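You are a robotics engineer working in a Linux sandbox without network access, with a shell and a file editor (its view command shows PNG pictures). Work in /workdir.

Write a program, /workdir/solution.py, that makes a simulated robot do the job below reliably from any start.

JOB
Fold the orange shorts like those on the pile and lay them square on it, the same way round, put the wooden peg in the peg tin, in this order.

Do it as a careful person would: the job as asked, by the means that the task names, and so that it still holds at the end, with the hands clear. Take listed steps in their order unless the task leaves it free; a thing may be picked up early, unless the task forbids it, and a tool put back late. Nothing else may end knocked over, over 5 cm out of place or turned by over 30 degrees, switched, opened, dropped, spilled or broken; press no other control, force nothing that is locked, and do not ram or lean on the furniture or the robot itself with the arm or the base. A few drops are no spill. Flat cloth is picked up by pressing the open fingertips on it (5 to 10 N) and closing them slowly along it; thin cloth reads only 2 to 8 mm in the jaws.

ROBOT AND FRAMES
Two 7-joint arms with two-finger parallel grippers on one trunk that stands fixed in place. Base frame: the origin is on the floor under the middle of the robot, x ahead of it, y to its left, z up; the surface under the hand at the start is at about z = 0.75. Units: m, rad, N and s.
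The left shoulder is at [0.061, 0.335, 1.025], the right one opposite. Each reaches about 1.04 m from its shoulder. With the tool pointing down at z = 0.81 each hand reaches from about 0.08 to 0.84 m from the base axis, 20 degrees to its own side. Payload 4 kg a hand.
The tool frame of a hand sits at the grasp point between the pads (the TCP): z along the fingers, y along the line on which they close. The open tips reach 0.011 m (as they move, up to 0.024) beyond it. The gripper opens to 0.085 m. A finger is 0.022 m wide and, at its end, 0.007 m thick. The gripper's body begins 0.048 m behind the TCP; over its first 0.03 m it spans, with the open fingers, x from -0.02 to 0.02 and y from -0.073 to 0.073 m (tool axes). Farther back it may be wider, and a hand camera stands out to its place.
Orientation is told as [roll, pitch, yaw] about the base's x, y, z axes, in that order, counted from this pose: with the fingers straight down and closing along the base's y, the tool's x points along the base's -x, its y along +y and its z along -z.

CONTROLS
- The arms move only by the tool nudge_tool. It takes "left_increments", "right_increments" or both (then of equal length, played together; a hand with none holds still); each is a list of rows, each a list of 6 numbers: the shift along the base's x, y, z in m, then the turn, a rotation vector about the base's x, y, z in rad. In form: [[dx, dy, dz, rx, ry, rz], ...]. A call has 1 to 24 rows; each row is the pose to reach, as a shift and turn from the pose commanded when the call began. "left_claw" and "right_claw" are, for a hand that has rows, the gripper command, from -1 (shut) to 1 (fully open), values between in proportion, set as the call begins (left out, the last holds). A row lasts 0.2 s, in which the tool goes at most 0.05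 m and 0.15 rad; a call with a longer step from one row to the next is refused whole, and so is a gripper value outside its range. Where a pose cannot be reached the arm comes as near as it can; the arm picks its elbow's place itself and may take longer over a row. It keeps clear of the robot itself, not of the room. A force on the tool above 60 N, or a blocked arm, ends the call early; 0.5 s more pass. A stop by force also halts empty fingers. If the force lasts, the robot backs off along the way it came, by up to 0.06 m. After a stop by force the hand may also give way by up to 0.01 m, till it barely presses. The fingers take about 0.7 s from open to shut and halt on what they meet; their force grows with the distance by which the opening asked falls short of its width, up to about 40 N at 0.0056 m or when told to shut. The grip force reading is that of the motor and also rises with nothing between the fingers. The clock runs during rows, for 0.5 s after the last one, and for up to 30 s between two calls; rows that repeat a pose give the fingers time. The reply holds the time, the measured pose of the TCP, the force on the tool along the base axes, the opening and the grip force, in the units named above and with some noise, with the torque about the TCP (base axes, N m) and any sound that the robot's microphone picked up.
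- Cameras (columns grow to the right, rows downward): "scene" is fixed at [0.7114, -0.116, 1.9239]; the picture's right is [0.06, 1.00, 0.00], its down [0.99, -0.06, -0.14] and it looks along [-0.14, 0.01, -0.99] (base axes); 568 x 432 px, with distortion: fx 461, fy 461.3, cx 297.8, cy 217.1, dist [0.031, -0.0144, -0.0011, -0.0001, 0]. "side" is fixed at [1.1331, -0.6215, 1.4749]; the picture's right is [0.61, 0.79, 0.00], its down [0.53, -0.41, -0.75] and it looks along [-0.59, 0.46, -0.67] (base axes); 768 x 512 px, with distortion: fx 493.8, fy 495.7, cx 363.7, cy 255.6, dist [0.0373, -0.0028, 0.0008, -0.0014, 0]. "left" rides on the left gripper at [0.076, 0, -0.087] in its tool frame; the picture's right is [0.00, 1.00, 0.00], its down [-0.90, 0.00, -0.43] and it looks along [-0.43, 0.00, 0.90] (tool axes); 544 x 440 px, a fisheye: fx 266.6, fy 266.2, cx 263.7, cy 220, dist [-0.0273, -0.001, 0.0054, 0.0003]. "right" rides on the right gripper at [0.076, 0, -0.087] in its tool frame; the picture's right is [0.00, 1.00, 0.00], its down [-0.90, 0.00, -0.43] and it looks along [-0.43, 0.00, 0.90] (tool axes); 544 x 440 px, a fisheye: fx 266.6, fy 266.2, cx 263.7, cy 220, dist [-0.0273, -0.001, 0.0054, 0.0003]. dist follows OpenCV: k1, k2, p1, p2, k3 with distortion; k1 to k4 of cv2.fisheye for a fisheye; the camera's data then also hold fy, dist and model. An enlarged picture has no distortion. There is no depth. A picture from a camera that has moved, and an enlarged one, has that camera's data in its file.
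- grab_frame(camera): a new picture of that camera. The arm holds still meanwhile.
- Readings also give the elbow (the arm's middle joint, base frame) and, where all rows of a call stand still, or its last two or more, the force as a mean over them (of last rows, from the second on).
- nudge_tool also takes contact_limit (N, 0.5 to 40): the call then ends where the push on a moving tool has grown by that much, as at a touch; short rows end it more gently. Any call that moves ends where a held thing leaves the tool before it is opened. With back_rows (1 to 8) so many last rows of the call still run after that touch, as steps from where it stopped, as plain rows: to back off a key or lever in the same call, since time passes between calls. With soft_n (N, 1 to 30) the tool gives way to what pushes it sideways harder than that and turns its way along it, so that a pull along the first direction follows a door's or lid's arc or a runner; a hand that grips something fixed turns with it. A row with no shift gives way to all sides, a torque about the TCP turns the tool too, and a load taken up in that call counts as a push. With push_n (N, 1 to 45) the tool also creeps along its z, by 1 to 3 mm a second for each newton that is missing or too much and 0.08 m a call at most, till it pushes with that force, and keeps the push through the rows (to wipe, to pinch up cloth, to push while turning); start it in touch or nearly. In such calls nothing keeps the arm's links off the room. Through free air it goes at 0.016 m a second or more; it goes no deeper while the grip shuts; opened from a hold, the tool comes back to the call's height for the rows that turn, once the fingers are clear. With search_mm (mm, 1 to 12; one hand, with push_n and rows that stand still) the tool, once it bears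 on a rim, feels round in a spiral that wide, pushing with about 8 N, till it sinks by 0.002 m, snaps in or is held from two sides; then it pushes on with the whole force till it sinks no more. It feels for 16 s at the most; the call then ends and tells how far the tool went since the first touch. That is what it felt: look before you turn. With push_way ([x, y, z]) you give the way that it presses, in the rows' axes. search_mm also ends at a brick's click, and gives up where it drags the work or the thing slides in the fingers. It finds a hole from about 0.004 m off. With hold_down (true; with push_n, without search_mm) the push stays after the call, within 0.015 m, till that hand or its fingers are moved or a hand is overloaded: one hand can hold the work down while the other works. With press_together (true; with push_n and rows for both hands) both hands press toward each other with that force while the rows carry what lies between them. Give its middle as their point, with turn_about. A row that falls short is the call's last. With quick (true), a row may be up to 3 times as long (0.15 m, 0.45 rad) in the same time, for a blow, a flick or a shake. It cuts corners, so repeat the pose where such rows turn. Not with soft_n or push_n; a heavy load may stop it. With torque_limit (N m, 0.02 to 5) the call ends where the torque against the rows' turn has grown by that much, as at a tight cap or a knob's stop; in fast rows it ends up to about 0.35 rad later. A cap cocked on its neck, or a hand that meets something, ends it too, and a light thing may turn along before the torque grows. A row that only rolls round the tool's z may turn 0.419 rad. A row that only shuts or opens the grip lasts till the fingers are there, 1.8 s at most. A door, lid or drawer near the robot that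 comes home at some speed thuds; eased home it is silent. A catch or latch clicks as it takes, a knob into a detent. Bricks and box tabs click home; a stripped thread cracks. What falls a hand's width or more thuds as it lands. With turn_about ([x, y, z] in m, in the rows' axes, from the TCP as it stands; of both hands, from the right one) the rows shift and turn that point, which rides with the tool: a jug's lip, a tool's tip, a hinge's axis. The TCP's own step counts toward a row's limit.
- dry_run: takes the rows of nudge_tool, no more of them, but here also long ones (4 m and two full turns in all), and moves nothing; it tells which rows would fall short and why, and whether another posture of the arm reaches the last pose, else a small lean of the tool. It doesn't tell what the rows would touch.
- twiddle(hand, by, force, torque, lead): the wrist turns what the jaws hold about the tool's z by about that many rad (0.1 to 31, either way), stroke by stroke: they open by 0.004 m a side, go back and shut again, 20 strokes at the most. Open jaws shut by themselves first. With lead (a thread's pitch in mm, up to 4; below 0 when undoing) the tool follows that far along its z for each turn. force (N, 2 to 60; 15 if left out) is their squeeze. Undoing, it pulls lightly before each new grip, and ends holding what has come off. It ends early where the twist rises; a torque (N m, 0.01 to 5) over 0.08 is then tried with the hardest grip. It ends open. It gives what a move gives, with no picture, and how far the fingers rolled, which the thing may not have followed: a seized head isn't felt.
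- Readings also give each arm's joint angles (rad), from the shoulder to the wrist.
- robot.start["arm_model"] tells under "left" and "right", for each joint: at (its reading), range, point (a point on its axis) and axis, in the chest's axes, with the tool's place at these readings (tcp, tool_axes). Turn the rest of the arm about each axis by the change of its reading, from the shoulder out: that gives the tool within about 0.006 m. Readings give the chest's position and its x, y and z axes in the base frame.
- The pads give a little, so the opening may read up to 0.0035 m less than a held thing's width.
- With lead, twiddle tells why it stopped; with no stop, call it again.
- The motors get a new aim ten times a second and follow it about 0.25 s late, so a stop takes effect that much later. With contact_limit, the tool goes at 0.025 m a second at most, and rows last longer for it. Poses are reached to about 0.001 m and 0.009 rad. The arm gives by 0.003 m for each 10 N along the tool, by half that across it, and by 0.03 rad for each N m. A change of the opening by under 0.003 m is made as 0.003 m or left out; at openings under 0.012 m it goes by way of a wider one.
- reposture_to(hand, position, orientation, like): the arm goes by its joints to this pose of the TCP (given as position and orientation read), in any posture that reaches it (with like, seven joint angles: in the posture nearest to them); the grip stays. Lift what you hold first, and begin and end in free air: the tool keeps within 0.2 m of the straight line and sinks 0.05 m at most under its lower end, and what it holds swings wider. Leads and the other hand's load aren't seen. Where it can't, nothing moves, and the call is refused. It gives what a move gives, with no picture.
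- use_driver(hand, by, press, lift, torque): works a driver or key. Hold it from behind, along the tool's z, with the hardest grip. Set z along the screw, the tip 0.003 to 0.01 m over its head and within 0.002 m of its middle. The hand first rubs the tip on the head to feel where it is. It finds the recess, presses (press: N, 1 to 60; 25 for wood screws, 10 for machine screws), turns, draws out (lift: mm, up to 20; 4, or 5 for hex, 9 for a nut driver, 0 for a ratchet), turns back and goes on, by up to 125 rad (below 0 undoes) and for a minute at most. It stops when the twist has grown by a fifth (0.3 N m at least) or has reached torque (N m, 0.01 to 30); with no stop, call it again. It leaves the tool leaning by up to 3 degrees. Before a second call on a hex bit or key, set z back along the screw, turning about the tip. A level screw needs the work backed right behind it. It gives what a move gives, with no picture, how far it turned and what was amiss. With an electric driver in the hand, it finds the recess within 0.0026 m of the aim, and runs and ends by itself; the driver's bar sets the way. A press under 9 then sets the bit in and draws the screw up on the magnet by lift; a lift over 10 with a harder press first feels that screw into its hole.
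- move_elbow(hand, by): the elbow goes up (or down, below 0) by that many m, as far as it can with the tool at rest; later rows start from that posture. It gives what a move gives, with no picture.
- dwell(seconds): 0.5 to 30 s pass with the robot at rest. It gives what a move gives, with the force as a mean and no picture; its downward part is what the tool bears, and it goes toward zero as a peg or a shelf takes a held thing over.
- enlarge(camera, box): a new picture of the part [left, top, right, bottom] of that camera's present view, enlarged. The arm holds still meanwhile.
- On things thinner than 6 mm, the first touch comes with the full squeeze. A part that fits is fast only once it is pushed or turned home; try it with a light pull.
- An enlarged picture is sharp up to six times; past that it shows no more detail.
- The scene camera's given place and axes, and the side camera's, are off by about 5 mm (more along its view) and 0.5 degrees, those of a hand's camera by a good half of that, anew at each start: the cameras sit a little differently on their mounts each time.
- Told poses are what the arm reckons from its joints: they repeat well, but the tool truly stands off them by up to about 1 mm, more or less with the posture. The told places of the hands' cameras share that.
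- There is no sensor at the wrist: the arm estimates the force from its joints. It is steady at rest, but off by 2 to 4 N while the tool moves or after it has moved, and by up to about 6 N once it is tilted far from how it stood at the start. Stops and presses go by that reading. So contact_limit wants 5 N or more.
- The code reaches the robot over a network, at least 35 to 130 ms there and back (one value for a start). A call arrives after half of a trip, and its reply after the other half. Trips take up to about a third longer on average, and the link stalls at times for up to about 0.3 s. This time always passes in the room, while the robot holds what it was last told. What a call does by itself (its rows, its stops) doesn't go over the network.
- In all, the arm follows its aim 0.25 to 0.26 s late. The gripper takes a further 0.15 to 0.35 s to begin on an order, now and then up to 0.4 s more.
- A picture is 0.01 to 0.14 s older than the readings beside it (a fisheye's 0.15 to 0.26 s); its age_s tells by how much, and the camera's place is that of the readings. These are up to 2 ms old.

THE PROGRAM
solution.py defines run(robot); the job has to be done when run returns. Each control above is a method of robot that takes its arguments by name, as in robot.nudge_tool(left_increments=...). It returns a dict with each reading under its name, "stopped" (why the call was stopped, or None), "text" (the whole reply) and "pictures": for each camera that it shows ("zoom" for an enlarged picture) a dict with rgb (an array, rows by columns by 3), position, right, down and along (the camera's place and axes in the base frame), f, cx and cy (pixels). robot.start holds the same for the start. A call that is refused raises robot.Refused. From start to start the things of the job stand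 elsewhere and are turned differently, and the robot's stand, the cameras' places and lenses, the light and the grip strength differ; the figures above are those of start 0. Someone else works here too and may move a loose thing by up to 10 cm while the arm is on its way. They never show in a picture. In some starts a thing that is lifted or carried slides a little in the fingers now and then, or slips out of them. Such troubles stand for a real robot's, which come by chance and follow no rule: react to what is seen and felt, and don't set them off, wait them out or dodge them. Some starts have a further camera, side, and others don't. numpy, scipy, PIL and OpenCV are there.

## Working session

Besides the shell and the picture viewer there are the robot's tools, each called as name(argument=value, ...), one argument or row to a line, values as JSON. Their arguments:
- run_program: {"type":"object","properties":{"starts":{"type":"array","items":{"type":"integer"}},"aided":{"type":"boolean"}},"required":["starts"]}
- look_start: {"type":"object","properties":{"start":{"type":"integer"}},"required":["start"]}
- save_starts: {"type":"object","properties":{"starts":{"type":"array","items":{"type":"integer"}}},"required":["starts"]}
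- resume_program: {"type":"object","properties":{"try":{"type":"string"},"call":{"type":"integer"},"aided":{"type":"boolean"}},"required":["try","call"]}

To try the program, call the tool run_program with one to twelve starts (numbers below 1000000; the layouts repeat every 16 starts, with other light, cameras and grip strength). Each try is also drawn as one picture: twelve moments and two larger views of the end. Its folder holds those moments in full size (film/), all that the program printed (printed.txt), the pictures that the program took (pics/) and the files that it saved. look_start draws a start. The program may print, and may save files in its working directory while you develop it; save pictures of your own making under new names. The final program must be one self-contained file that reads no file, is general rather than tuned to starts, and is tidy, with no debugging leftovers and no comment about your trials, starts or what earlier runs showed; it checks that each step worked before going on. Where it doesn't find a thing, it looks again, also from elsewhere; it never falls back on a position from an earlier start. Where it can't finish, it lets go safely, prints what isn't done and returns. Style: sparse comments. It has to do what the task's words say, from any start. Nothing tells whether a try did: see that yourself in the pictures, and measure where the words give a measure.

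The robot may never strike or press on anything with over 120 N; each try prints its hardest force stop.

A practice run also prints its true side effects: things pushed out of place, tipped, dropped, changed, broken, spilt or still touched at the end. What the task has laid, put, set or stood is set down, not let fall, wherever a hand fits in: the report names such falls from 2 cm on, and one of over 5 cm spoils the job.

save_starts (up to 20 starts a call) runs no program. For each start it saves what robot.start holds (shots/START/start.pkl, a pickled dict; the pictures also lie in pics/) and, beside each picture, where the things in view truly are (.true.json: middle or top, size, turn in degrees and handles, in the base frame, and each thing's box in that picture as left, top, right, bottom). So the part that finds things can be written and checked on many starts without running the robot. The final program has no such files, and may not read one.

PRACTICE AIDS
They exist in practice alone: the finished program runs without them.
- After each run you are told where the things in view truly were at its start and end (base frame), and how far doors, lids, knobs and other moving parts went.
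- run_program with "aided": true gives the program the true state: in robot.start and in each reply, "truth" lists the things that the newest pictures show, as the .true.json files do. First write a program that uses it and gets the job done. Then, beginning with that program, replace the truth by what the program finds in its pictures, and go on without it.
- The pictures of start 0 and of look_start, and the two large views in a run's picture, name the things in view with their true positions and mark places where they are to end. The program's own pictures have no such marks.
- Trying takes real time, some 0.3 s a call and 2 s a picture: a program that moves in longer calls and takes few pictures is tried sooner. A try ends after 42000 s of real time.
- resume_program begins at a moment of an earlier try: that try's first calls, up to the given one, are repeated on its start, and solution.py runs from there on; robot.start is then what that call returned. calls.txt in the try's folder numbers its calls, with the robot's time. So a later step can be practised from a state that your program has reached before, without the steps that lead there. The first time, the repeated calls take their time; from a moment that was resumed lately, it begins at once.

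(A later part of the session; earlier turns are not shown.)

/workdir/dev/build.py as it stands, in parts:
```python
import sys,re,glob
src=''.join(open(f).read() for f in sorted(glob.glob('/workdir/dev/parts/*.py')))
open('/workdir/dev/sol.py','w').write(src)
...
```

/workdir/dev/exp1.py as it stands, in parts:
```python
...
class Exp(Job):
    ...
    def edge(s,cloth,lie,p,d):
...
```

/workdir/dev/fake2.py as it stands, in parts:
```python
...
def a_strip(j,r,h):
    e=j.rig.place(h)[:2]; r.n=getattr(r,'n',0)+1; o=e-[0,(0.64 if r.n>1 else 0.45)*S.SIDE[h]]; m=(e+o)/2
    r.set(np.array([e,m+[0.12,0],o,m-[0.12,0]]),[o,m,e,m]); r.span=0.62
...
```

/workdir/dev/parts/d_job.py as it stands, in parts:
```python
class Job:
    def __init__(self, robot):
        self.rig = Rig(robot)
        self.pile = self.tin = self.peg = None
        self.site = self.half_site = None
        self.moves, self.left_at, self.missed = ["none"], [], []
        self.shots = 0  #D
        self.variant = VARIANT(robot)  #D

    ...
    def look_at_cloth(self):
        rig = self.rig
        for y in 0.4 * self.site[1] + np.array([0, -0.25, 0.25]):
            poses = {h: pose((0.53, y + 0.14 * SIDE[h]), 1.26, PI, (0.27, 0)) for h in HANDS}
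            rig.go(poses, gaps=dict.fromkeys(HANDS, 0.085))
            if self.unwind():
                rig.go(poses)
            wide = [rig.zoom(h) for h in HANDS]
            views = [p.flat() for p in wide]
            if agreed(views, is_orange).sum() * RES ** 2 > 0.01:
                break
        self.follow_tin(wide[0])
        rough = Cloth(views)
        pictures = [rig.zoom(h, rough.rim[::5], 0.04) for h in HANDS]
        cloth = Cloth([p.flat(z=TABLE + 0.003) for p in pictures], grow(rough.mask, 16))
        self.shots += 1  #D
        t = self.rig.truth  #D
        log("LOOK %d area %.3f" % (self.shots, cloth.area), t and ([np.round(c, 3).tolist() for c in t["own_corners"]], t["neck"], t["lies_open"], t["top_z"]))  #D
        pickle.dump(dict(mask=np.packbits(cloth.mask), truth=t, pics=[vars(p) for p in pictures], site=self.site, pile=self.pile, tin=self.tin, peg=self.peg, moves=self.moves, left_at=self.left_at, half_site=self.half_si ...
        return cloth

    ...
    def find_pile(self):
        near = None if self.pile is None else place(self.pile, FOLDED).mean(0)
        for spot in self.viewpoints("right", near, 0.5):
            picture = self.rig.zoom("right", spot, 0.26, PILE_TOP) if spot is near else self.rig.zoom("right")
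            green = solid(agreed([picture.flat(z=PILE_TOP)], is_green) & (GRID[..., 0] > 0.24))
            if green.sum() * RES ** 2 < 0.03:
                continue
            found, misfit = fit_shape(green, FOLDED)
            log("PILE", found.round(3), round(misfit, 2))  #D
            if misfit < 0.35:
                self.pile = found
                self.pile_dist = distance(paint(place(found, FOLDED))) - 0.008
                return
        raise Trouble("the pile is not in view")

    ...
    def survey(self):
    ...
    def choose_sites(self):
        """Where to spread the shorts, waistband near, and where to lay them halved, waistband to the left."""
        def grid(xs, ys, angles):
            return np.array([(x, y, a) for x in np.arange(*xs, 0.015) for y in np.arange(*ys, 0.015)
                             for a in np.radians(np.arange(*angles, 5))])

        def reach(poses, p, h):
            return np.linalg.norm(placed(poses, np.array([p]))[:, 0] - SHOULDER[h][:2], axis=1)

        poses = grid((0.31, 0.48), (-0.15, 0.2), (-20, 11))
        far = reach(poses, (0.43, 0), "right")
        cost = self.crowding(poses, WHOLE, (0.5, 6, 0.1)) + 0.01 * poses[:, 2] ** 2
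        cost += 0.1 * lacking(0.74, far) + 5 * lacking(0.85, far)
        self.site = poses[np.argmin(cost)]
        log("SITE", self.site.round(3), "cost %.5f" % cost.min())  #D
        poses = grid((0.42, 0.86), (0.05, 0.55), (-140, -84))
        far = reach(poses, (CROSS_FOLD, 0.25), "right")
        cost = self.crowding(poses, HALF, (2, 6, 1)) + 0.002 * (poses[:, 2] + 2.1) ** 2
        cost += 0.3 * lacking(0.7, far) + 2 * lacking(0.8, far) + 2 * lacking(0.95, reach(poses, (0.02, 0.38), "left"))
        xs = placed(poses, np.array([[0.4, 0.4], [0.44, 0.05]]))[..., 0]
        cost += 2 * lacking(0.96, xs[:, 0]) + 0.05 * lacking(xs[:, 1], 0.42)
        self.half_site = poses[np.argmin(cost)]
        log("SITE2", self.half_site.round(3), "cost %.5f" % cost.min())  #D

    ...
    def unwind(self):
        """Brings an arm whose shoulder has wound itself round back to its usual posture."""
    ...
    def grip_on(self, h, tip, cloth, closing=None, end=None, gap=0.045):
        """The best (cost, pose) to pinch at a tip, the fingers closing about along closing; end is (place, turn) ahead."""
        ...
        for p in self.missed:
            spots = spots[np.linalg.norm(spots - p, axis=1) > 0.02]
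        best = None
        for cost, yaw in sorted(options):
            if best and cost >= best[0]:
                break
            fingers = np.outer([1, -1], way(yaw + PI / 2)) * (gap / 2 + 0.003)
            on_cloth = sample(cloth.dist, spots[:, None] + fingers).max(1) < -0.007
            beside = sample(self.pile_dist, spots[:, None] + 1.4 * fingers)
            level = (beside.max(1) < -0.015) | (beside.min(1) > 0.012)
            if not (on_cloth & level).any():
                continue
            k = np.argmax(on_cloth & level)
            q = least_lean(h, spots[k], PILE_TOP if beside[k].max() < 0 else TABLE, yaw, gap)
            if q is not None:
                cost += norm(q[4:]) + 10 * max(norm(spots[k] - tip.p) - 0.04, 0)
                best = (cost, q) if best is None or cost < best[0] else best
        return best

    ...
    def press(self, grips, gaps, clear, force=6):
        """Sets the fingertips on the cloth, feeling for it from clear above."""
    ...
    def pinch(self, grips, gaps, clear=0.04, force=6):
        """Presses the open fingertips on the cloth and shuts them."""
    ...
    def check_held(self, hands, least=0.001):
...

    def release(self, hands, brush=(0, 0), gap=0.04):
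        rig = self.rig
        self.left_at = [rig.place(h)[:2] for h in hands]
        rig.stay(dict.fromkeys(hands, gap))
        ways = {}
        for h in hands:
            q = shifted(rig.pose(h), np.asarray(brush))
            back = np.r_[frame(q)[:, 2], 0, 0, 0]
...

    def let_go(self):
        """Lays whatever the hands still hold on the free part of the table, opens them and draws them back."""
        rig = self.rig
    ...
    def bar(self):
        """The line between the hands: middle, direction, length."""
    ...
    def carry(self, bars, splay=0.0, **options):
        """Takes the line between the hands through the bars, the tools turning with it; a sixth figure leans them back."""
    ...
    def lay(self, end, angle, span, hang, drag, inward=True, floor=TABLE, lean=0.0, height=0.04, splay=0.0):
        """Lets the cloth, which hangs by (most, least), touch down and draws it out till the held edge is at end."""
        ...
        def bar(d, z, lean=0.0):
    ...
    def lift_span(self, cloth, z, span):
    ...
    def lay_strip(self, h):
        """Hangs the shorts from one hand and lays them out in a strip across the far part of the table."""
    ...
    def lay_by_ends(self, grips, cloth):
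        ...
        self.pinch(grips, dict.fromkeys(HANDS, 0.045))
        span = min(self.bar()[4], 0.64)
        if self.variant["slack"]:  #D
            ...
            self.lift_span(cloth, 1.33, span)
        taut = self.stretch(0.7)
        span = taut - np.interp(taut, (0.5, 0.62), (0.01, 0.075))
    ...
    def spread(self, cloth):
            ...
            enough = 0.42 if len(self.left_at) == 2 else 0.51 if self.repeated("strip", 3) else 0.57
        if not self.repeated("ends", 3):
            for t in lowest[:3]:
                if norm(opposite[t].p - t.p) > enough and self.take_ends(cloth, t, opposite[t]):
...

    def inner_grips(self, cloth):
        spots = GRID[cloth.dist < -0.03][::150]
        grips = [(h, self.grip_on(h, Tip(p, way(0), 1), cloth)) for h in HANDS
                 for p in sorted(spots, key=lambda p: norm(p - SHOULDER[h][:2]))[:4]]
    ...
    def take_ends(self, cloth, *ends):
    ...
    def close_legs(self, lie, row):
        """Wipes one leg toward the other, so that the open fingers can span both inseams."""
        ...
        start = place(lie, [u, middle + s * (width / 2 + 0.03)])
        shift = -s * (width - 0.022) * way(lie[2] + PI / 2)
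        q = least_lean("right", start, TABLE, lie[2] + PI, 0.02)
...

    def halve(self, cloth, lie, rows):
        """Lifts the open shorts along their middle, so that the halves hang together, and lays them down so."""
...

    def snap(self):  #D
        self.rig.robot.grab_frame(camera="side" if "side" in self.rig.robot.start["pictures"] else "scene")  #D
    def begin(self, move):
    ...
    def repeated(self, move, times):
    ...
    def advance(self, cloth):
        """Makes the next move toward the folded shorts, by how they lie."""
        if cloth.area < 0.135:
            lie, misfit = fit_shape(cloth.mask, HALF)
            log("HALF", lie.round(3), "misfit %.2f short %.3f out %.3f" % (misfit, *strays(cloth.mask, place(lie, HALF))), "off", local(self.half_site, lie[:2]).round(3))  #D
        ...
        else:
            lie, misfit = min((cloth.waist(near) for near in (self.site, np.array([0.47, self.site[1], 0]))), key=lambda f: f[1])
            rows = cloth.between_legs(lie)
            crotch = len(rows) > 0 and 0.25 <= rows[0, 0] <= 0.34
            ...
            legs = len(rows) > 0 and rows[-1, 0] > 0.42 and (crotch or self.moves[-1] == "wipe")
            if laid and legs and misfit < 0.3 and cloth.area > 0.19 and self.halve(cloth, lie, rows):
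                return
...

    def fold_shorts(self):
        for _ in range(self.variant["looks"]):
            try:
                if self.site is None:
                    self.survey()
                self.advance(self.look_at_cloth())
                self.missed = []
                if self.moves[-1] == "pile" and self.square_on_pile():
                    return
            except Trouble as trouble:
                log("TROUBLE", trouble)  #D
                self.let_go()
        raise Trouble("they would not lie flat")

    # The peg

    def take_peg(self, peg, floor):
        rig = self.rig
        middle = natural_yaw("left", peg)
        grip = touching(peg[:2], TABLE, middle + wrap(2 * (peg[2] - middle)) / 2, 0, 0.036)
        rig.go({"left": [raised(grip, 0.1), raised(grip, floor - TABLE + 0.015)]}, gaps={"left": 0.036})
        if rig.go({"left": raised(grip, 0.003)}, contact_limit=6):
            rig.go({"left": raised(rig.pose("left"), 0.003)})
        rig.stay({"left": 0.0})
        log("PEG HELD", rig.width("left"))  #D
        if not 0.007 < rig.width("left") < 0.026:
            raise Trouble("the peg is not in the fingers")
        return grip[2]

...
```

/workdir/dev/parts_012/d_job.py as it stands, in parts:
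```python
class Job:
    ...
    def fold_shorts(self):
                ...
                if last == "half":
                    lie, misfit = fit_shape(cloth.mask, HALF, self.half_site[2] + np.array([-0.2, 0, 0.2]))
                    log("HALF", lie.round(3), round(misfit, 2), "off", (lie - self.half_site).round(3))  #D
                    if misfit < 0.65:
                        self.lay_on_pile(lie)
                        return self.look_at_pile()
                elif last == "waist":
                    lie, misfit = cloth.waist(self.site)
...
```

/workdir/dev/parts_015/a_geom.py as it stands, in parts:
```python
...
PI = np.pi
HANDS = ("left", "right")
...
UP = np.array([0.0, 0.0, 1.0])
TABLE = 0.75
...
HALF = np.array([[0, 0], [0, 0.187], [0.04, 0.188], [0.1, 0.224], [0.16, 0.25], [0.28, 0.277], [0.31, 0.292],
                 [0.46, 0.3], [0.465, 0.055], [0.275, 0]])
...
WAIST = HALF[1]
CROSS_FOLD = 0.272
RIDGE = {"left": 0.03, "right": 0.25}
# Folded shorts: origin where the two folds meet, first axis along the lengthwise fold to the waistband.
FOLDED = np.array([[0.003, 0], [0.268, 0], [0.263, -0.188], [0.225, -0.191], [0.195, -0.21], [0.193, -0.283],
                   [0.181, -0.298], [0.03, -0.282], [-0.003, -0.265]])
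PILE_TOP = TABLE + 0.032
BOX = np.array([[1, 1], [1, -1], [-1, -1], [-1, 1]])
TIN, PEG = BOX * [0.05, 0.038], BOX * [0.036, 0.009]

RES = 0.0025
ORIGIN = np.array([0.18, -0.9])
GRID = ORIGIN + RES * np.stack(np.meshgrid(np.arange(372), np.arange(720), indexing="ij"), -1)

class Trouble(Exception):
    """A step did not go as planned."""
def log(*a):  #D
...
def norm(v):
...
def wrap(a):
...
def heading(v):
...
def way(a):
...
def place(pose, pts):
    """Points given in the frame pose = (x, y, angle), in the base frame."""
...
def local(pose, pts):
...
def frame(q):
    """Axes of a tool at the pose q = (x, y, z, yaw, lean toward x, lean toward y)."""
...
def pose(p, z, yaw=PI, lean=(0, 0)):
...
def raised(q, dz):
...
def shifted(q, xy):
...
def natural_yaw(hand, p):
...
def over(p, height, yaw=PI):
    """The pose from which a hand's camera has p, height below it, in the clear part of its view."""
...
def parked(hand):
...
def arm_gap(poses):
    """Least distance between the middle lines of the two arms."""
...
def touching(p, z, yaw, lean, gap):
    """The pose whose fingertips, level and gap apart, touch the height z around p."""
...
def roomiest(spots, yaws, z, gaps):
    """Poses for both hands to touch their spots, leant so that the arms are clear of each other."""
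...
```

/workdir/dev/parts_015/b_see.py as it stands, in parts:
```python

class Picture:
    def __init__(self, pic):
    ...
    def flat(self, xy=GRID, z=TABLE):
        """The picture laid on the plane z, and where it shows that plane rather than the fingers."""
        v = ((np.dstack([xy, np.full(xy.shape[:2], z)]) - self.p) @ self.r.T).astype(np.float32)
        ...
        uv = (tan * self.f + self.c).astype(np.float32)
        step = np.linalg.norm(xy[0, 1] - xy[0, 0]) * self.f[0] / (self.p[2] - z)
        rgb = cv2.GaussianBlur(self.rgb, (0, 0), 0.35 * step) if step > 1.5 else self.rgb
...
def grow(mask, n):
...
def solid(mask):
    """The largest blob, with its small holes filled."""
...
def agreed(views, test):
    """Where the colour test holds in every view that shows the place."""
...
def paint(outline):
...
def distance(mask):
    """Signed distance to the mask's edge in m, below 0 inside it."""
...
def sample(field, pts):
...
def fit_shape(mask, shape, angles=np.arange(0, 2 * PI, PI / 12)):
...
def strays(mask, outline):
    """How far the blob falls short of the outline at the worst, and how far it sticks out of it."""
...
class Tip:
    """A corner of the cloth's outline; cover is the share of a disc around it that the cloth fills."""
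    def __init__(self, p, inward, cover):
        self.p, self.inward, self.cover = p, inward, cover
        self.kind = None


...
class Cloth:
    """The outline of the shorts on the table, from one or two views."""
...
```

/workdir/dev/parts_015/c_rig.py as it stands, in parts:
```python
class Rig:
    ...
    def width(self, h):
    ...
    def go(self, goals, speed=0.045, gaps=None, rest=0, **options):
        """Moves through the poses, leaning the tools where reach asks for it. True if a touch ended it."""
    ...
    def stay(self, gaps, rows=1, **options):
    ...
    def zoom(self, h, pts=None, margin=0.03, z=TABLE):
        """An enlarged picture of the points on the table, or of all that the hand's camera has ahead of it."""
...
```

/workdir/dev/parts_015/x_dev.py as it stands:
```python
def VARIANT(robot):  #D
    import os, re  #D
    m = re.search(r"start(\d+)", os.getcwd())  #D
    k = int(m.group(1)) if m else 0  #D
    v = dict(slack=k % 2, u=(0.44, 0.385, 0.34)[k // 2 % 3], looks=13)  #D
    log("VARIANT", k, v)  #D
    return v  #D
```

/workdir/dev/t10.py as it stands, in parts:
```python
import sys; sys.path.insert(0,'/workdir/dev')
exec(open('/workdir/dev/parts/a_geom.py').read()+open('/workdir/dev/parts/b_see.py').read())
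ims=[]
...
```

```bash
cd /workdir; cp -r dev/parts dev/parts_016; cat > /tmp/ed.py <<'E'
import re
def sub(f,a,b,n=1):
    s=open(f).read(); assert s.count(a)==n,(f,a,s.count(a)); open(f,'w').write(s.replace(a,b))
def between(f,a,b,new):
    s=open(f).read(); i=s.index(a); j=s.index(b,i); open(f,'w').write(s[:i]+new+s[j:])
A,B,C,D,X=['/workdir/dev/parts/'+n for n in ('a_geom.py','b_see.py','c_rig.py','d_job.py','x_dev.py')]
E
cat > /tmp/e1.py <<'E'
exec(open('/tmp/ed.py').read())
import os
if not os.path.exists(B): B=A
f=A if 'CROSS_FOLD = 0.272' in open(A).read() else B
sub(f,'''CROSS_FOLD = 0.272
RIDGE = {"left": 0.03, "right": 0.25}
''','')
sub(f,'''PILE_TOP = TABLE + 0.032
BOX = np.array([[1, 1], [1, -1], [-1, -1], [-1, 1]])
''','''PILE_TOP = TABLE + 0.032
BOX = np.array([[1, 1], [1, -1], [-1, -1], [-1, 1]])
PILE_BOX = BOX * [0.137, 0.154] + [0.132, -0.15]
# Where the hands pinch the halved shorts for the cross fold, and where they take these points on the pile.
RIDGE = {"left": np.array([0.266, 0.03]), "right": np.array([0.27, 0.238])}
RIDGE_LAID = np.array([[0.02, -0.031], [0.014, -0.242]])
''')
g=A if 'class Picture' in open(A).read() else B
sub(g,'self.f[0] / (self.p[2] - z)','self.f[0] / (self.p[2] - np.min(z))')
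sub(g,'"""The picture laid on the plane z, and where it shows that plane rather than the fingers."""','"""The picture laid on the heights z, and where it shows them rather than the fingers."""')
sub(g,'''        self.kind = None
''','')
sub(D,'''        self.moves, self.left_at, self.missed = ["none"], [], []
''','''        self.pile_dist = self.twist = None
        self.moves, self.left_at, self.missed = ["none"], [], []
        self.packets = 0
''')
sub(D,'''        cloth = Cloth([p.flat(z=TABLE + 0.003) for p in pictures], grow(rough.mask, 16))
''','''        heights = np.where(self.pile_dist < 0, PILE_TOP + 0.008, TABLE + 0.003)
        cloth = Cloth([p.flat(z=heights) for p in pictures], grow(rough.mask, 20))
''')
sub(D,'distance(paint(place(found, FOLDED))) - 0.008','distance(paint(place(found, PILE_BOX))) - 0.004')
sub(D,'reach(poses, (CROSS_FOLD, 0.25), "right")','reach(poses, (0.272, 0.25), "right")')
sub(D,'''            beside = sample(self.pile_dist, spots[:, None] + 1.4 * fingers)
            level = (beside.max(1) < -0.015) | (beside.min(1) > 0.012)
''','''            swept = np.linspace(*(fingers * (1 + 0.02 / gap)), 5)
            beside = sample(self.pile_dist, spots[:, None] + np.vstack([swept + d * way(yaw) for d in (-0.011, 0.011)]))
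            level = (beside.max(1) < -0.015) | (beside.min(1) > 0.006)
''')
between(D,'    def release(self','    def let_go','''    def release(self, hands, brush=None):
        """Opens the hands and draws them back; with brush they first stroke the fold down that way."""
        rig = self.rig
        self.left_at = [rig.place(h)[:2] for h in hands]
        rig.stay(dict.fromkeys(hands, 0.04))
        ways = {}
        for h in hands:
            q = rig.pose(h) if brush is None else shifted(rig.pose(h), brush)
            back = np.r_[-frame(q)[:, 2] if brush is None else UP, 0, 0, 0]
            ways[h] = [q, q + 0.03 * back, raised(q, 0.06) + 0.05 * back]
        rig.go(ways, speed=0.03)

''')
between(D,'        span = min(self.bar()[4], 0.64)','        taut = self.stretch','''        self.lift_span(cloth, 1.33, min(self.bar()[4], 0.64))
''')
between(D,'''        if not self.repeated("ends", 3):
            for t in lowest''','    def inner_grips','''        # A narrow pinch takes only the upper layer, which opens folded shorts.
        peel = self.moves[-1] in ("halve", "pile")
        peel = peel and self.variant["peel"]  #D
        gap = 0.028 if peel else 0.045
        if not peel and not self.repeated("ends", 3):
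            for t in lowest[:3]:
                if norm(opposite[t].p - t.p) > enough and self.take_ends(cloth, t, opposite[t]):
                    return
        options = []
        for t in sorted(cloth.tips, key=rank.get)[:4]:
            for h in HANDS:
                grip = self.grip_on(h, t, cloth, gap=gap)
                if grip:
                    options.append((rank[t] + 0.1 * grip[0], h, grip[1]))
        _, h, q = min(options or self.inner_grips(cloth, gap), key=lambda o: o[0])
        self.begin("strip")
        log("  at", h, q.round(2), gap)  #D
        self.pinch({h: q}, {h: gap}, clear=0.05)
        self.lay_strip(h)

''')
sub(D,'def inner_grips(self, cloth):','def inner_grips(self, cloth, gap):')
sub(D,'Tip(p, way(0), 1), cloth))','Tip(p, way(0), 1), cloth, gap=gap))')
sub(D,'(width - 0.022)','(width - 0.006)')
between(D,'    def halve(self','    def snap(self','''    def raise_ridge(self, grips, gaps):
        """Pinches deep and hard, through all the layers, and draws them up into a ridge between the hands."""
        self.pinch(grips, gaps, clear=0.02, force=10.5)
        self.rig.go({h: raised(self.rig.pose(h), 0.07) for h in HANDS}, speed=0.035, rest=2)
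        log("RIDGE", *["%.1f" % (1000 * self.rig.width(h)) for h in HANDS])  #D
        self.check_held(HANDS, 0.0029)

    def halve(self, cloth, lie, rows):
        """Lifts the open shorts along their middle, so that the halves hang together, and lays them down so."""
        rows = rows[(rows[:, 0] > 0.315) & (rows[:, 0] < min(rows[-1, 0] - 0.025, 0.4))]
        if not len(rows) or rows[-1, 2] > 0.135:
            return False
        narrow = rows[rows[:, 2] < 0.03]
        if not len(narrow) or narrow[-1, 0] < rows[-1, 0] - 0.02:
            if not self.repeated("wipe", 2) and self.close_legs(lie, rows[-1]):
                return True
        if not len(narrow):
            narrow = rows[rows[:, 2] < 0.045]
        if not len(narrow):
            return False
        self.begin("halve")
        gaps = {"left": 0.075, "right": 0.085}
        waist = np.c_[np.arange(0.015, 0.07, 0.003), np.full(19, 0.004)]
        depth = np.max([sample(cloth.dist, place(lie, waist + [0, v])) for v in (-0.04, 0.04)], axis=0)
        waist, legs = waist[np.argmax(depth <= max(-0.016, depth.min()))], narrow[-1, :2]
        grips = roomiest({"left": place(lie, waist), "right": place(lie, legs)}, dict.fromkeys(HANDS, lie[2] + PI), TABLE, gaps)
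        log("  at", waist.round(3), narrow[-1].round(3), "gap %.3f" % arm_gap(grips), *[g.round(2) for g in grips.values()])  #D
        self.raise_ridge(grips, gaps)
        self.lay_half(waist[0], legs[0])
        return True

    def lay_half(self, waist, legs):
        """Lays down the halved shorts, which the hands hold at these distances from the waistband's edge."""
        now, site = self.bar(), self.half_site
        ends = place(site, [[waist, 0.025], [legs, 0.02 + 0.29 * max(legs - 0.275, 0)]])
        span = norm(ends[0] - ends[1])
        self.carry([np.r_[now[:2], 0.95, now[3], span], np.r_[now[:2], 1.1, now[3], span], np.r_[0.66, now[1], 1.12, 2.2, span]])
        self.lay(ends.mean(0), heading(ends[0] - ends[1]), span, (0.25, 0.168), 0.07, lean=0.6)
        self.release(HANDS, -0.055 * way(site[2] + PI / 2))
        self.left_at = self.left_at[:1]

    def ridge_grips(self, lie, gaps):
        """Poses to pinch the halved shorts at both ends of the cross fold, as far apart as the arms allow."""
        turn = wrap(self.pile[2] + PI - lie[2])
        spots, yaws = {}, {}
        for h, end in zip(HANDS, place(self.pile, RIDGE_LAID)):
            spots[h] = place(lie, RIDGE[h])
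            yaws[h] = min((lie[2] + PI / 2 + k * PI for k in range(-2, 4)),
                          key=lambda a: max(abs(a - natural_yaw(h, spots[h])), abs(a + turn - natural_yaw(h, end))))
        return roomiest(spots, yaws, TABLE + 0.004, gaps)

    def lay_on_pile(self, lie):
        """Lifts the halved shorts by the line of the cross fold and lays them on the pile, waistband on top."""
        self.begin("pile")
        self.find_pile()
        self.unwind()
        gaps = dict.fromkeys(HANDS, 0.07)
        self.raise_ridge(self.ridge_grips(lie, gaps), gaps)
        now, ends = self.bar(), place(self.pile, RIDGE_LAID)
        span, angle = norm(ends[0] - ends[1]), heading(ends[0] - ends[1])
        self.carry([np.r_[now[:2], 0.92, now[3], span], np.r_[now[:2], 1.1, (now[3] + angle) / 2, span]], 0.2, speed=0.035)
        self.lay(ends.mean(0), angle, span, (0.25, 0.17), 0.06, floor=PILE_TOP, lean=0.55, height=0.048, splay=0.2)
        self.packets += 1
        self.release(HANDS, -0.05 * way(self.pile[2]))
        self.left_at = self.left_at[:1]

    def square_on_pile(self):
        """Measures the shorts on the pile from over two opposite corners, so that each edge is seen straight down."""
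        corners = place(self.pile, PILE_BOX)
        views = []
        pictures = []  #D
        for corner in corners[::2]:
            self.rig.go({"right": over(corner, 0.5), "left": parked("left")}, gaps=dict.fromkeys(HANDS, 0.085))
            picture = self.rig.zoom("right", corners, 0.07, PILE_TOP)
            views.append(picture.flat(z=PILE_TOP + 0.005))
            pictures.append(picture)  #D
        mask = solid(agreed(views, is_orange) & (self.pile_dist < 0.06))
        if not mask.any():
            return False
        uv = local(self.pile, GRID[mask])
        beyond = np.array([PILE_BOX.min(0) - uv.min(0), uv.max(0) - PILE_BOX.max(0)])
        short, out = strays(mask, place(self.pile, FOLDED))
        pile_moved = (agreed(views, is_green) & (np.abs(self.pile_dist - 0.02) < 0.012)).sum() * RES ** 2 > 0.001
        excess = max(beyond.max() - 0.012, -beyond.min() - 0.018, np.abs(beyond.sum(0)).max() - 0.017, short - 0.02, out - 0.022)
        self.shots += 1  #D
        log("LOOK %d pile" % self.shots, "beyond", (1000 * beyond.ravel()).round(), "short %.3f out %.3f excess %.3f" % (short, out, excess), pile_moved, self.rig.truth)  #D
        pickle.dump(dict(mask=np.packbits(mask), truth=self.rig.truth, pics=[vars(p) for p in pictures], pile=self.pile), open("look%02d.pkl" % self.shots, "wb"))  #D
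        self.snap()  #D
        if self.packets < self.variant["least"]:  #D
            return False  #D
        return not pile_moved and excess < np.interp(self.packets, (1, 2, 4), (0, 0.001, 0.005))

''')
between(D,'''            lie, misfit = fit_shape(cloth.mask, HALF)''','''        else:
            lie, misfit = min(''','''            lie, misfit = fit_shape(cloth.mask, HALF, self.half_site[2] + np.array([-0.2, 0, 0.2]))
            short, out = strays(cloth.mask, place(lie, HALF))
            log("HALF", lie.round(3), "misfit %.2f short %.3f out %.3f" % (misfit, short, out), "off", local(self.half_site, lie[:2]).round(3))  #D
            if misfit < 0.27 and short < 0.025 and out < 0.035 and not self.repeated("pile", 2):
                return self.lay_on_pile(lie)
''')
sub(D,'cloth.area > 0.19 and','cloth.area > 0.185 and')
between(D,'    def fold_shorts','    # The peg','''    def fold_shorts(self):
        for _ in range(70):
            if self.shots > self.variant["looks"]:  #D
                break  #D
            try:
                if self.site is None:
                    self.survey()
                if self.moves[-1] == "pile" and self.square_on_pile():
                    self.pat()  #D
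                    return
                self.advance(self.look_at_cloth())
                self.missed = []
            except Trouble as trouble:
                log("TROUBLE", trouble)  #D
                self.let_go()
        raise Trouble("they would not lie flat")
#D
    def pat(self):  #D
        if not self.variant["pat"]:  #D
            return  #D
        for p in ([0.03, -0.035], [0.03, -0.235]):  #D
            q = touching(place(self.pile, p), PILE_TOP + 0.02, self.pile[2] + PI, 0, 0.06)  #D
            self.press({"right": q}, {"right": 0.06}, 0.04, 10)  #D
            self.rig.stay({"right": 0.06}, rows=8, push_n=10)  #D
            self.rig.go({"right": raised(self.rig.pose("right"), 0.1)})  #D
        self.square_on_pile()  #D

''')
open(X,'w').write('''def VARIANT(robot):  #D
    import os, re  #D
    m = re.search(r"start(\\d+)", os.getcwd())  #D
    k = int(m.group(1)) if m else 0  #D
    v = dict(peel=k % 2, least=2, pat=k % 3 == 0, looks=25)  #D
    log("VARIANT", k, v)  #D
    return v  #D
''')
E
python3 /tmp/e1.py && python3 dev/build.py && sed -i 's/j.rig.place(h)\[:2\]; r.n=/j.rig.place(h)[:2]; r.n=/' dev/fake2.py && (time python3 dev/fake2.py 1 4 6 7 8 9 > /tmp/o1.txt 2>&1 & python3 dev/fake2.py 0 2 3 5 10 11 > /tmp/o2.txt 2>&1; wait); cat /tmp/o1.txt /tmp/o2.txt | cut -c1-250
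```

```text
1284 lines
1 clock 331 cpu 10 SITE [0.31  0.135 0.   ] cost 0.00095 | SITE2 [ 0.585  0.41  -2.094] cost 0.00007 | strip | strip | ends | ends | waist | wipe | halve | pile | strip | ends | waist | wipe | halve | pile
4 clock 331 cpu 9 SITE [0.325 0.105 0.087] cost 0.00198 | SITE2 [ 0.675  0.425 -2.356] cost 0.00020 | strip | strip | ends | ends | waist | wipe | halve | pile | strip | ends | waist | wipe | halve | pile
6 clock 355 cpu 11 SITE [ 0.415 -0.075  0.   ] cost 0.00162 | SITE2 [ 0.645  0.245 -2.094] cost 0.00000 | strip | strip | ends | ends | waist | wipe | halve | pile | strip | ends | waist | wipe | halve | pile
7 clock 338 cpu 10 SITE [0.37  0.06  0.087] cost 0.00468 | SITE2 [ 0.63   0.44  -2.269] cost 0.00016 | strip | strip | ends | ends | waist | wipe | halve | pile | strip | ends | waist | wipe | halve | pile
8 clock 334 cpu 9 SITE [ 0.4    0.105 -0.175] cost 0.00194 | SITE2 [ 0.585  0.365 -2.094] cost 0.00001 | strip | strip | ends | ends | waist | wipe | halve | pile | strip | ends | waist | wipe | halve | pile
9 clock 353 cpu 10 SITE [0.31 0.06 0.  ] cost 0.00051 | SITE2 [ 0.6    0.35  -2.094] cost 0.00000 | strip | strip | ends | ends | waist | wipe | halve | pile | strip | ends | waist | wipe | halve | pile
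0 clock 352 cpu 11 SITE [ 0.31 -0.    0.  ] cost 0.00013 | SITE2 [ 0.6    0.26  -2.094] cost 0.00000 | strip | strip | ends | ends | waist | wipe | halve | pile | strip | ends | waist | wipe | halve | pile
2 clock 333 cpu 11 SITE [ 0.31 -0.    0.  ] cost 0.00012 | SITE2 [ 0.6    0.26  -2.094] cost 0.00000 | strip | strip | ends | ends | waist | wipe | halve | pile | strip | ends | waist | wipe | halve | pile
3 clock 350 cpu 10 SITE [0.31  0.105 0.   ] cost 0.00080 | SITE2 [ 0.585  0.395 -2.094] cost 0.00002 | strip | strip | ends | ends | waist | wipe | halve | pile | strip | ends | waist | wipe | halve | pile
5 clock 331 cpu 10 SITE [0.31 0.12 0.  ] cost 0.00064 | SITE2 [ 0.585  0.395 -2.094] cost 0.00002 | strip | strip | ends | ends | waist | wipe | halve | pile | strip | ends | waist | wipe | halve | pile
10 clock 375 cpu 10 SITE [ 0.37  -0.09   0.087] cost 0.00042 | SITE2 [ 0.6    0.215 -2.094] cost 0.00000 | strip | strip | ends | ends | waist | wipe | halve | pile | strip | ends | waist | wipe | halve | pile
11 clock 337 cpu 10 SITE [ 0.325 -0.045  0.   ] cost 0.00006 | SITE2 [ 0.6    0.2   -2.094] cost 0.00000 | strip | strip | ends | ends | waist | wipe | halve | pile | strip | ends | waist | wipe | halve | pile
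real	0m59.740s
user	0m58.306s
sys	0m0.779s
```

run_program(
  starts=[27,29,32,33,35,36,37,38,39,40,41,42],
  aided=true,
)

```text
start 27: the program ran to its end; ended at 515 s after 255 calls; force stops 0; side effects: none; picture: runs/017_start27/film.png
truly, at the start (base frame, m): orange walking shorts middle [0.764, -0.509, 0.778], its own corners (two of the hem, then the upper outer ends) [[0.802, -0.53, 0.751], [0.791, -0.438, 0.751], [0.805, -0.424, 0.794], [0.831, -0.55, 0.76]], the middle of its top edge [0.771, -0.426, 0.801], 22% lying open; wooden peg middle [0.521, 0.243, 0.755], turned -81.0 degrees; peg tin top [0.362, 0.274, 0.754], turned 89.0 degrees; folded shorts middle [0.432, -0.52, 0.774], turned -86.0 degrees; folded shorts middle [0.414, -0.533, 0.758], turned -89.0 degrees; peg tin middle [0.362, 0.274, 0.765], turned 89.0 degrees
truly, at the end (base frame, m): orange walking shorts middle [0.42, -0.501, 0.792], its own corners (two of the hem, then the upper outer ends) [[0.512, -0.634, 0.785], [0.492, -0.657, 0.799], [0.569, -0.535, 0.809], [0.569, -0.524, 0.792]], the middle of its top edge [0.549, -0.354, 0.795], 30% lying open; wooden peg middle [0.364, 0.277, 0.759], turned -92.0 degrees; peg tin top [0.362, 0.274, 0.754], turned 89.0 degrees; peg tin middle [0.362, 0.274, 0.765], turned 89.0 degrees; folded shorts middle [0.432, -0.52, 0.774], turned -86.0 degrees; folded shorts middle [0.414, -0.533, 0.758], turned -89.0 degrees

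start 29: the program ran to its end; ended at 595 s after 296 calls; force stops 0; side effects: none; picture: runs/017_start29/film.png
truly, at the start (base frame, m): orange walking shorts middle [0.753, -0.376, 0.778], its own corners (two of the hem, then the upper outer ends) [[0.791, -0.398, 0.751], [0.781, -0.305, 0.751], [0.795, -0.291, 0.794], [0.82, -0.418, 0.76]], the middle of its top edge [0.761, -0.293, 0.801], 22% lying open; wooden peg middle [0.446, 0.311, 0.755], turned -61.0 degrees; peg tin top [0.316, 0.369, 0.754], turned -88.0 degrees; folded shorts middle [0.429, -0.438, 0.774], turned -85.0 degrees; folded shorts middle [0.412, -0.45, 0.758], turned -87.0 degrees; peg tin middle [0.316, 0.369, 0.765], turned -88.0 degrees
truly, at the end (base frame, m): orange walking shorts middle [0.416, -0.421, 0.793], its own corners (two of the hem, then the upper outer ends) [[0.517, -0.559, 0.792], [0.487, -0.574, 0.791], [0.569, -0.461, 0.799], [0.566, -0.443, 0.787]], the middle of its top edge [0.548, -0.275, 0.798], 30% lying open; wooden peg middle [0.316, 0.366, 0.759], turned 92.0 degrees; peg tin top [0.316, 0.369, 0.754], turned -88.0 degrees; peg tin middle [0.316, 0.369, 0.765], turned -88.0 degrees; folded shorts middle [0.429, -0.438, 0.774], turned -85.0 degrees; folded shorts middle [0.412, -0.45, 0.758], turned -87.0 degrees

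start 32: the program ran to its end; ended at 623 s after 315 calls; force stops 0; side effects: none; picture: runs/017_start32/film.png
truly, at the start (base frame, m): orange walking shorts middle [0.82, -0.479, 0.778], its own corners (two of the hem, then the upper outer ends) [[0.859, -0.497, 0.751], [0.842, -0.406, 0.751], [0.854, -0.391, 0.794], [0.89, -0.514, 0.76]], the middle of its top edge [0.82, -0.395, 0.801], 22% lying open; wooden peg middle [0.573, 0.29, 0.755], turned 28.0 degrees; peg tin top [0.43, 0.338, 0.754], turned 90.0 degrees; folded shorts middle [0.483, -0.472, 0.774], turned -93.0 degrees; folded shorts middle [0.463, -0.481, 0.758], turned -95.0 degrees; peg tin middle [0.43, 0.338, 0.765], turned 90.0 degrees
truly, at the end (base frame, m): orange walking shorts middle [0.477, -0.451, 0.793], its own corners (two of the hem, then the upper outer ends) [[0.547, -0.608, 0.793], [0.527, -0.603, 0.783], [0.613, -0.511, 0.813], [0.624, -0.487, 0.799]], the middle of its top edge [0.626, -0.323, 0.796], 30% lying open; wooden peg middle [0.431, 0.337, 0.759], turned 88.0 degrees; peg tin top [0.43, 0.338, 0.754], turned 90.0 degrees; peg tin middle [0.43, 0.338, 0.765], turned 90.0 degrees; folded shorts middle [0.483, -0.472, 0.774], turned -93.0 degrees; folded shorts middle [0.463, -0.481, 0.758], turned -95.0 degrees

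start 33: the program ran to its end; ended at 877 s after 460 calls; force stops 1, the hardest at 120 N; side effects: none; picture: runs/017_start33/film.png
truly, at the start (base frame, m): orange walking shorts middle [0.473, 0.053, 0.782], its own corners (two of the hem, then the upper outer ends) [[0.418, 0.074, 0.751], [0.435, -0.055, 0.751], [0.553, -0.067, 0.752], [0.569, 0.084, 0.753]], the middle of its top edge [0.498, -0.024, 0.752], 18% lying open; wooden peg middle [0.506, 0.394, 0.755], turned 15.0 degrees; peg tin top [0.344, 0.449, 0.754], turned -73.0 degrees; peg tin middle [0.344, 0.449, 0.765], turned -73.0 degrees
truly, at the end (base frame, m): orange walking shorts middle [0.531, 0.143, 0.755], its own corners (two of the hem, then the upper outer ends) [[0.733, 0.463, 0.752], [0.756, -0.146, 0.763], [0.32, -0.043, 0.754], [0.306, 0.309, 0.756]], the middle of its top edge [0.303, 0.128, 0.756], 89% lying open; wooden peg middle [0.498, 0.407, 0.755], turned 13.0 degrees; peg tin top [0.32, 0.509, 0.754], turned -69.0 degrees; peg tin middle [0.32, 0.509, 0.765], turned -69.0 degrees; folded shorts middle [0.492, -0.346, 0.774], turned -71.0 degrees; folded shorts middle [0.473, -0.352, 0.758], turned -73.0 degrees
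Not done: the shorts are not folded on the pile: they would not lie flat.
Not done: the peg is not in the tin: it would not go in.

start 35: the program ran to its end; ended at 774 s after 383 calls; force stops 0; side effects: none; picture: runs/017_start35/film.png
truly, at the start (base frame, m): orange walking shorts middle [0.755, -0.339, 0.778], its own corners (two of the hem, then the upper outer ends) [[0.794, -0.356, 0.751], [0.775, -0.265, 0.751], [0.787, -0.25, 0.794], [0.825, -0.373, 0.76]], the middle of its top edge [0.753, -0.255, 0.801], 22% lying open; wooden peg middle [0.512, 0.465, 0.755], turned -6.0 degrees; peg tin top [0.322, 0.395, 0.754], turned -94.0 degrees; folded shorts middle [0.423, -0.332, 0.774], turned -90.0 degrees; folded shorts middle [0.404, -0.345, 0.758], turned -93.0 degrees; peg tin middle [0.322, 0.395, 0.765], turned -94.0 degrees
truly, at the end (base frame, m): orange walking shorts middle [0.8, 0.107, 0.762], its own corners (two of the hem, then the upper outer ends) [[0.554, 0.132, 0.764], [0.919, -0.058, 0.751], [0.652, 0.142, 0.775], [0.917, 0.368, 0.782]], the middle of its top edge [0.779, 0.275, 0.758], 43% lying open; wooden peg middle [0.322, 0.393, 0.759], turned 85.0 degrees; peg tin top [0.322, 0.395, 0.754], turned -94.0 degrees; peg tin middle [0.322, 0.395, 0.765], turned -94.0 degrees; folded shorts middle [0.423, -0.332, 0.774], turned -90.0 degrees; folded shorts middle [0.404, -0.345, 0.758], turned -93.0 degrees
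Not done: the shorts are not folded on the pile: they would not lie flat.

start 36: the program ran to its end; ended at 601 s after 304 calls; force stops 0; side effects: none; picture: runs/017_start36/film.png
truly, at the start (base frame, m): orange walking shorts middle [0.537, 0.026, 0.782], its own corners (two of the hem, then the upper outer ends) [[0.592, 0.006, 0.751], [0.575, 0.135, 0.751], [0.457, 0.147, 0.752], [0.441, -0.004, 0.753]], the middle of its top edge [0.512, 0.103, 0.752], 18% lying open; wooden peg middle [0.572, 0.423, 0.755], turned -163.0 degrees; peg tin top [0.39, 0.439, 0.754], turned -64.0 degrees; peg tin middle [0.39, 0.439, 0.765], turned -64.0 degrees
truly, at the end (base frame, m): orange walking shorts middle [0.524, -0.284, 0.792], its own corners (two of the hem, then the upper outer ends) [[0.566, -0.462, 0.786], [0.558, -0.431, 0.784], [0.642, -0.35, 0.813], [0.656, -0.358, 0.812]], the middle of its top edge [0.693, -0.198, 0.785], 30% lying open; wooden peg middle [0.391, 0.439, 0.759], turned 115.0 degrees; peg tin top [0.39, 0.439, 0.754], turned -64.0 degrees; peg tin middle [0.39, 0.439, 0.765], turned -64.0 degrees; folded shorts middle [0.531, -0.304, 0.774], turned -98.0 degrees; folded shorts middle [0.523, -0.31, 0.758], turned -100.0 degrees

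start 37: the program ran to its end; ended at 564 s after 281 calls; force stops 0; side effects: none; picture: runs/017_start37/film.png
truly, at the start (base frame, m): orange walking shorts middle [0.757, -0.33, 0.778], its own corners (two of the hem, then the upper outer ends) [[0.79, -0.357, 0.751], [0.794, -0.264, 0.751], [0.81, -0.252, 0.794], [0.816, -0.381, 0.76]], the middle of its top edge [0.776, -0.249, 0.801], 22% lying open; wooden peg middle [0.541, 0.503, 0.755], turned -130.0 degrees; peg tin top [0.299, 0.424, 0.754], turned -113.0 degrees; folded shorts middle [0.428, -0.333, 0.774], turned -91.0 degrees; peg tin middle [0.299, 0.424, 0.765], turned -113.0 degrees; folded shorts middle [0.409, -0.345, 0.758], turned -94.0 degrees
truly, at the end (base frame, m): orange walking shorts middle [0.416, -0.316, 0.792], its own corners (two of the hem, then the upper outer ends) [[0.455, -0.482, 0.784], [0.485, -0.468, 0.798], [0.572, -0.358, 0.786], [0.558, -0.37, 0.808]], the middle of its top edge [0.568, -0.187, 0.803], 32% lying open; wooden peg middle [0.298, 0.424, 0.761], turned -113.0 degrees; peg tin top [0.299, 0.424, 0.754], turned -113.0 degrees; peg tin middle [0.299, 0.424, 0.765], turned -113.0 degrees; folded shorts middle [0.428, -0.333, 0.774], turned -91.0 degrees; folded shorts middle [0.409, -0.345, 0.758], turned -94.0 degrees

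start 38: the program ran to its end; ended at 663 s after 330 calls; force stops 0; side effects: none; picture: runs/017_start38/film.png
truly, at the start (base frame, m): orange walking shorts middle [0.537, -0.124, 0.782], its own corners (two of the hem, then the upper outer ends) [[0.592, -0.144, 0.751], [0.575, -0.015, 0.751], [0.457, -0.003, 0.752], [0.441, -0.154, 0.753]], the middle of its top edge [0.512, -0.047, 0.752], 18% lying open; wooden peg middle [0.587, 0.269, 0.755], turned -84.0 degrees; peg tin top [0.45, 0.227, 0.754], turned -80.0 degrees; peg tin middle [0.45, 0.227, 0.765], turned -80.0 degrees
truly, at the end (base frame, m): orange walking shorts middle [0.514, -0.487, 0.793], its own corners (two of the hem, then the upper outer ends) [[0.631, -0.619, 0.797], [0.618, -0.613, 0.783], [0.659, -0.48, 0.818], [0.67, -0.47, 0.805]], the middle of its top edge [0.593, -0.307, 0.789], 30% lying open; wooden peg middle [0.449, 0.229, 0.759], turned -81.0 degrees; peg tin top [0.45, 0.227, 0.754], turned -80.0 degrees; peg tin middle [0.45, 0.227, 0.765], turned -80.0 degrees; folded shorts middle [0.532, -0.499, 0.774], turned -71.0 degrees; folded shorts middle [0.517, -0.504, 0.758], turned -74.0 degrees

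start 39: the program ran to its end; ended at 648 s after 307 calls; force stops 0; side effects: none; picture: runs/017_start39/film.png
truly, at the start (base frame, m): orange walking shorts middle [0.523, 0.103, 0.782], its own corners (two of the hem, then the upper outer ends) [[0.468, 0.124, 0.751], [0.485, -0.005, 0.751], [0.603, -0.017, 0.752], [0.619, 0.134, 0.753]], the middle of its top edge [0.548, 0.026, 0.752], 18% lying open; wooden peg middle [0.578, 0.468, 0.755], turned 113.0 degrees; peg tin top [0.415, 0.381, 0.754], turned -104.0 degrees; peg tin middle [0.415, 0.381, 0.765], turned -104.0 degrees
truly, at the end (base frame, m): orange walking shorts middle [0.564, -0.276, 0.792], its own corners (two of the hem, then the upper outer ends) [[0.585, -0.443, 0.784], [0.611, -0.439, 0.781], [0.704, -0.346, 0.8], [0.7, -0.333, 0.807]], the middle of its top edge [0.732, -0.167, 0.806], 31% lying open; wooden peg middle [0.416, 0.38, 0.759], turned -106.0 degrees; peg tin top [0.415, 0.381, 0.754], turned -104.0 degrees; peg tin middle [0.415, 0.381, 0.765], turned -104.0 degrees

start 40: the program ran to its end; ended at 861 s after 399 calls; force stops 0; side effects: none; picture: runs/017_start40/film.png
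truly, at the start (base frame, m): orange walking shorts middle [0.473, -0.047, 0.782], its own corners (two of the hem, then the upper outer ends) [[0.418, -0.026, 0.751], [0.435, -0.155, 0.751], [0.553, -0.167, 0.752], [0.569, -0.016, 0.753]], the middle of its top edge [0.498, -0.124, 0.752], 18% lying open; wooden peg middle [0.449, 0.346, 0.755], turned -137.0 degrees; peg tin top [0.337, 0.234, 0.754], turned -95.0 degrees; peg tin middle [0.337, 0.234, 0.765], turned -95.0 degrees; folded shorts middle [0.527, -0.39, 0.774], turned -87.0 degrees
truly, at the end (base frame, m): orange walking shorts middle [0.61, 0.079, 0.758], its own corners (two of the hem, then the upper outer ends) [[0.616, -0.198, 0.765], [0.642, -0.17, 0.751], [0.773, 0.247, 0.765], [0.756, 0.238, 0.768]], the middle of its top edge [0.62, 0.347, 0.765], 46% lying open; wooden peg middle [0.337, 0.232, 0.759], turned 86.0 degrees; peg tin top [0.337, 0.234, 0.754], turned -95.0 degrees; peg tin middle [0.337, 0.234, 0.765], turned -95.0 degrees; folded shorts middle [0.527, -0.39, 0.774], turned -87.0 degrees; folded shorts middle [0.51, -0.403, 0.758], turned -89.0 degrees
Not done: the shorts are not folded on the pile: they would not lie flat.

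start 41: the program ran to its end; ended at 513 s after 256 calls; force stops 0; side effects: none; picture: runs/017_start41/film.png
truly, at the start (base frame, m): orange walking shorts middle [0.473, 0.003, 0.782], its own corners (two of the hem, then the upper outer ends) [[0.418, 0.024, 0.751], [0.435, -0.105, 0.751], [0.553, -0.117, 0.752], [0.569, 0.034, 0.753]], the middle of its top edge [0.498, -0.074, 0.752], 18% lying open; wooden peg middle [0.519, 0.359, 0.755], turned 131.0 degrees; peg tin top [0.301, 0.343, 0.754], turned -91.0 degrees; peg tin middle [0.301, 0.343, 0.765], turned -91.0 degrees
truly, at the end (base frame, m): orange walking shorts middle [0.493, -0.393, 0.792], its own corners (two of the hem, then the upper outer ends) [[0.616, -0.521, 0.78], [0.582, -0.533, 0.783], [0.645, -0.412, 0.8], [0.644, -0.379, 0.798]], the middle of its top edge [0.604, -0.239, 0.799], 31% lying open; wooden peg middle [0.298, 0.342, 0.759], turned -93.0 degrees; peg tin top [0.3, 0.343, 0.754], turned -91.0 degrees; peg tin middle [0.3, 0.343, 0.765], turned -91.0 degrees; folded shorts middle [0.507, -0.411, 0.774], turned -77.0 degrees; folded shorts middle [0.493, -0.42, 0.758], turned -79.0 degrees

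start 42: the program ran to its end; ended at 625 s after 309 calls; force stops 0; side effects: none; picture: runs/017_start42/film.png
truly, at the start (base frame, m): orange walking shorts middle [0.487, -0.124, 0.782], its own corners (two of the hem, then the upper outer ends) [[0.542, -0.144, 0.751], [0.525, -0.015, 0.751], [0.407, -0.003, 0.752], [0.391, -0.154, 0.753]], the middle of its top edge [0.462, -0.047, 0.752], 18% lying open; wooden peg middle [0.481, 0.279, 0.755], turned 61.0 degrees; peg tin top [0.346, 0.193, 0.754], turned -119.0 degrees; peg tin middle [0.346, 0.193, 0.765], turned -119.0 degrees; folded shorts middle [0.471, -0.492, 0.774], turned -106.0 degrees; folded shorts middle [0.458, -0.488, 0.758], turned -109.0 degrees
truly, at the end (base frame, m): orange walking shorts middle [0.466, -0.473, 0.793], its own corners (two of the hem, then the upper outer ends) [[0.455, -0.602, 0.804], [0.466, -0.636, 0.784], [0.581, -0.563, 0.805], [0.597, -0.549, 0.79]], the middle of its top edge [0.648, -0.395, 0.788], 30% lying open; wooden peg middle [0.345, 0.191, 0.759], turned 60.0 degrees; peg tin top [0.346, 0.193, 0.754], turned -119.0 degrees; peg tin middle [0.346, 0.193, 0.765], turned -119.0 degrees; folded shorts middle [0.467, -0.491, 0.774], turned -108.0 degrees; folded shorts middle [0.458, -0.488, 0.758], turned -109.0 degrees
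```

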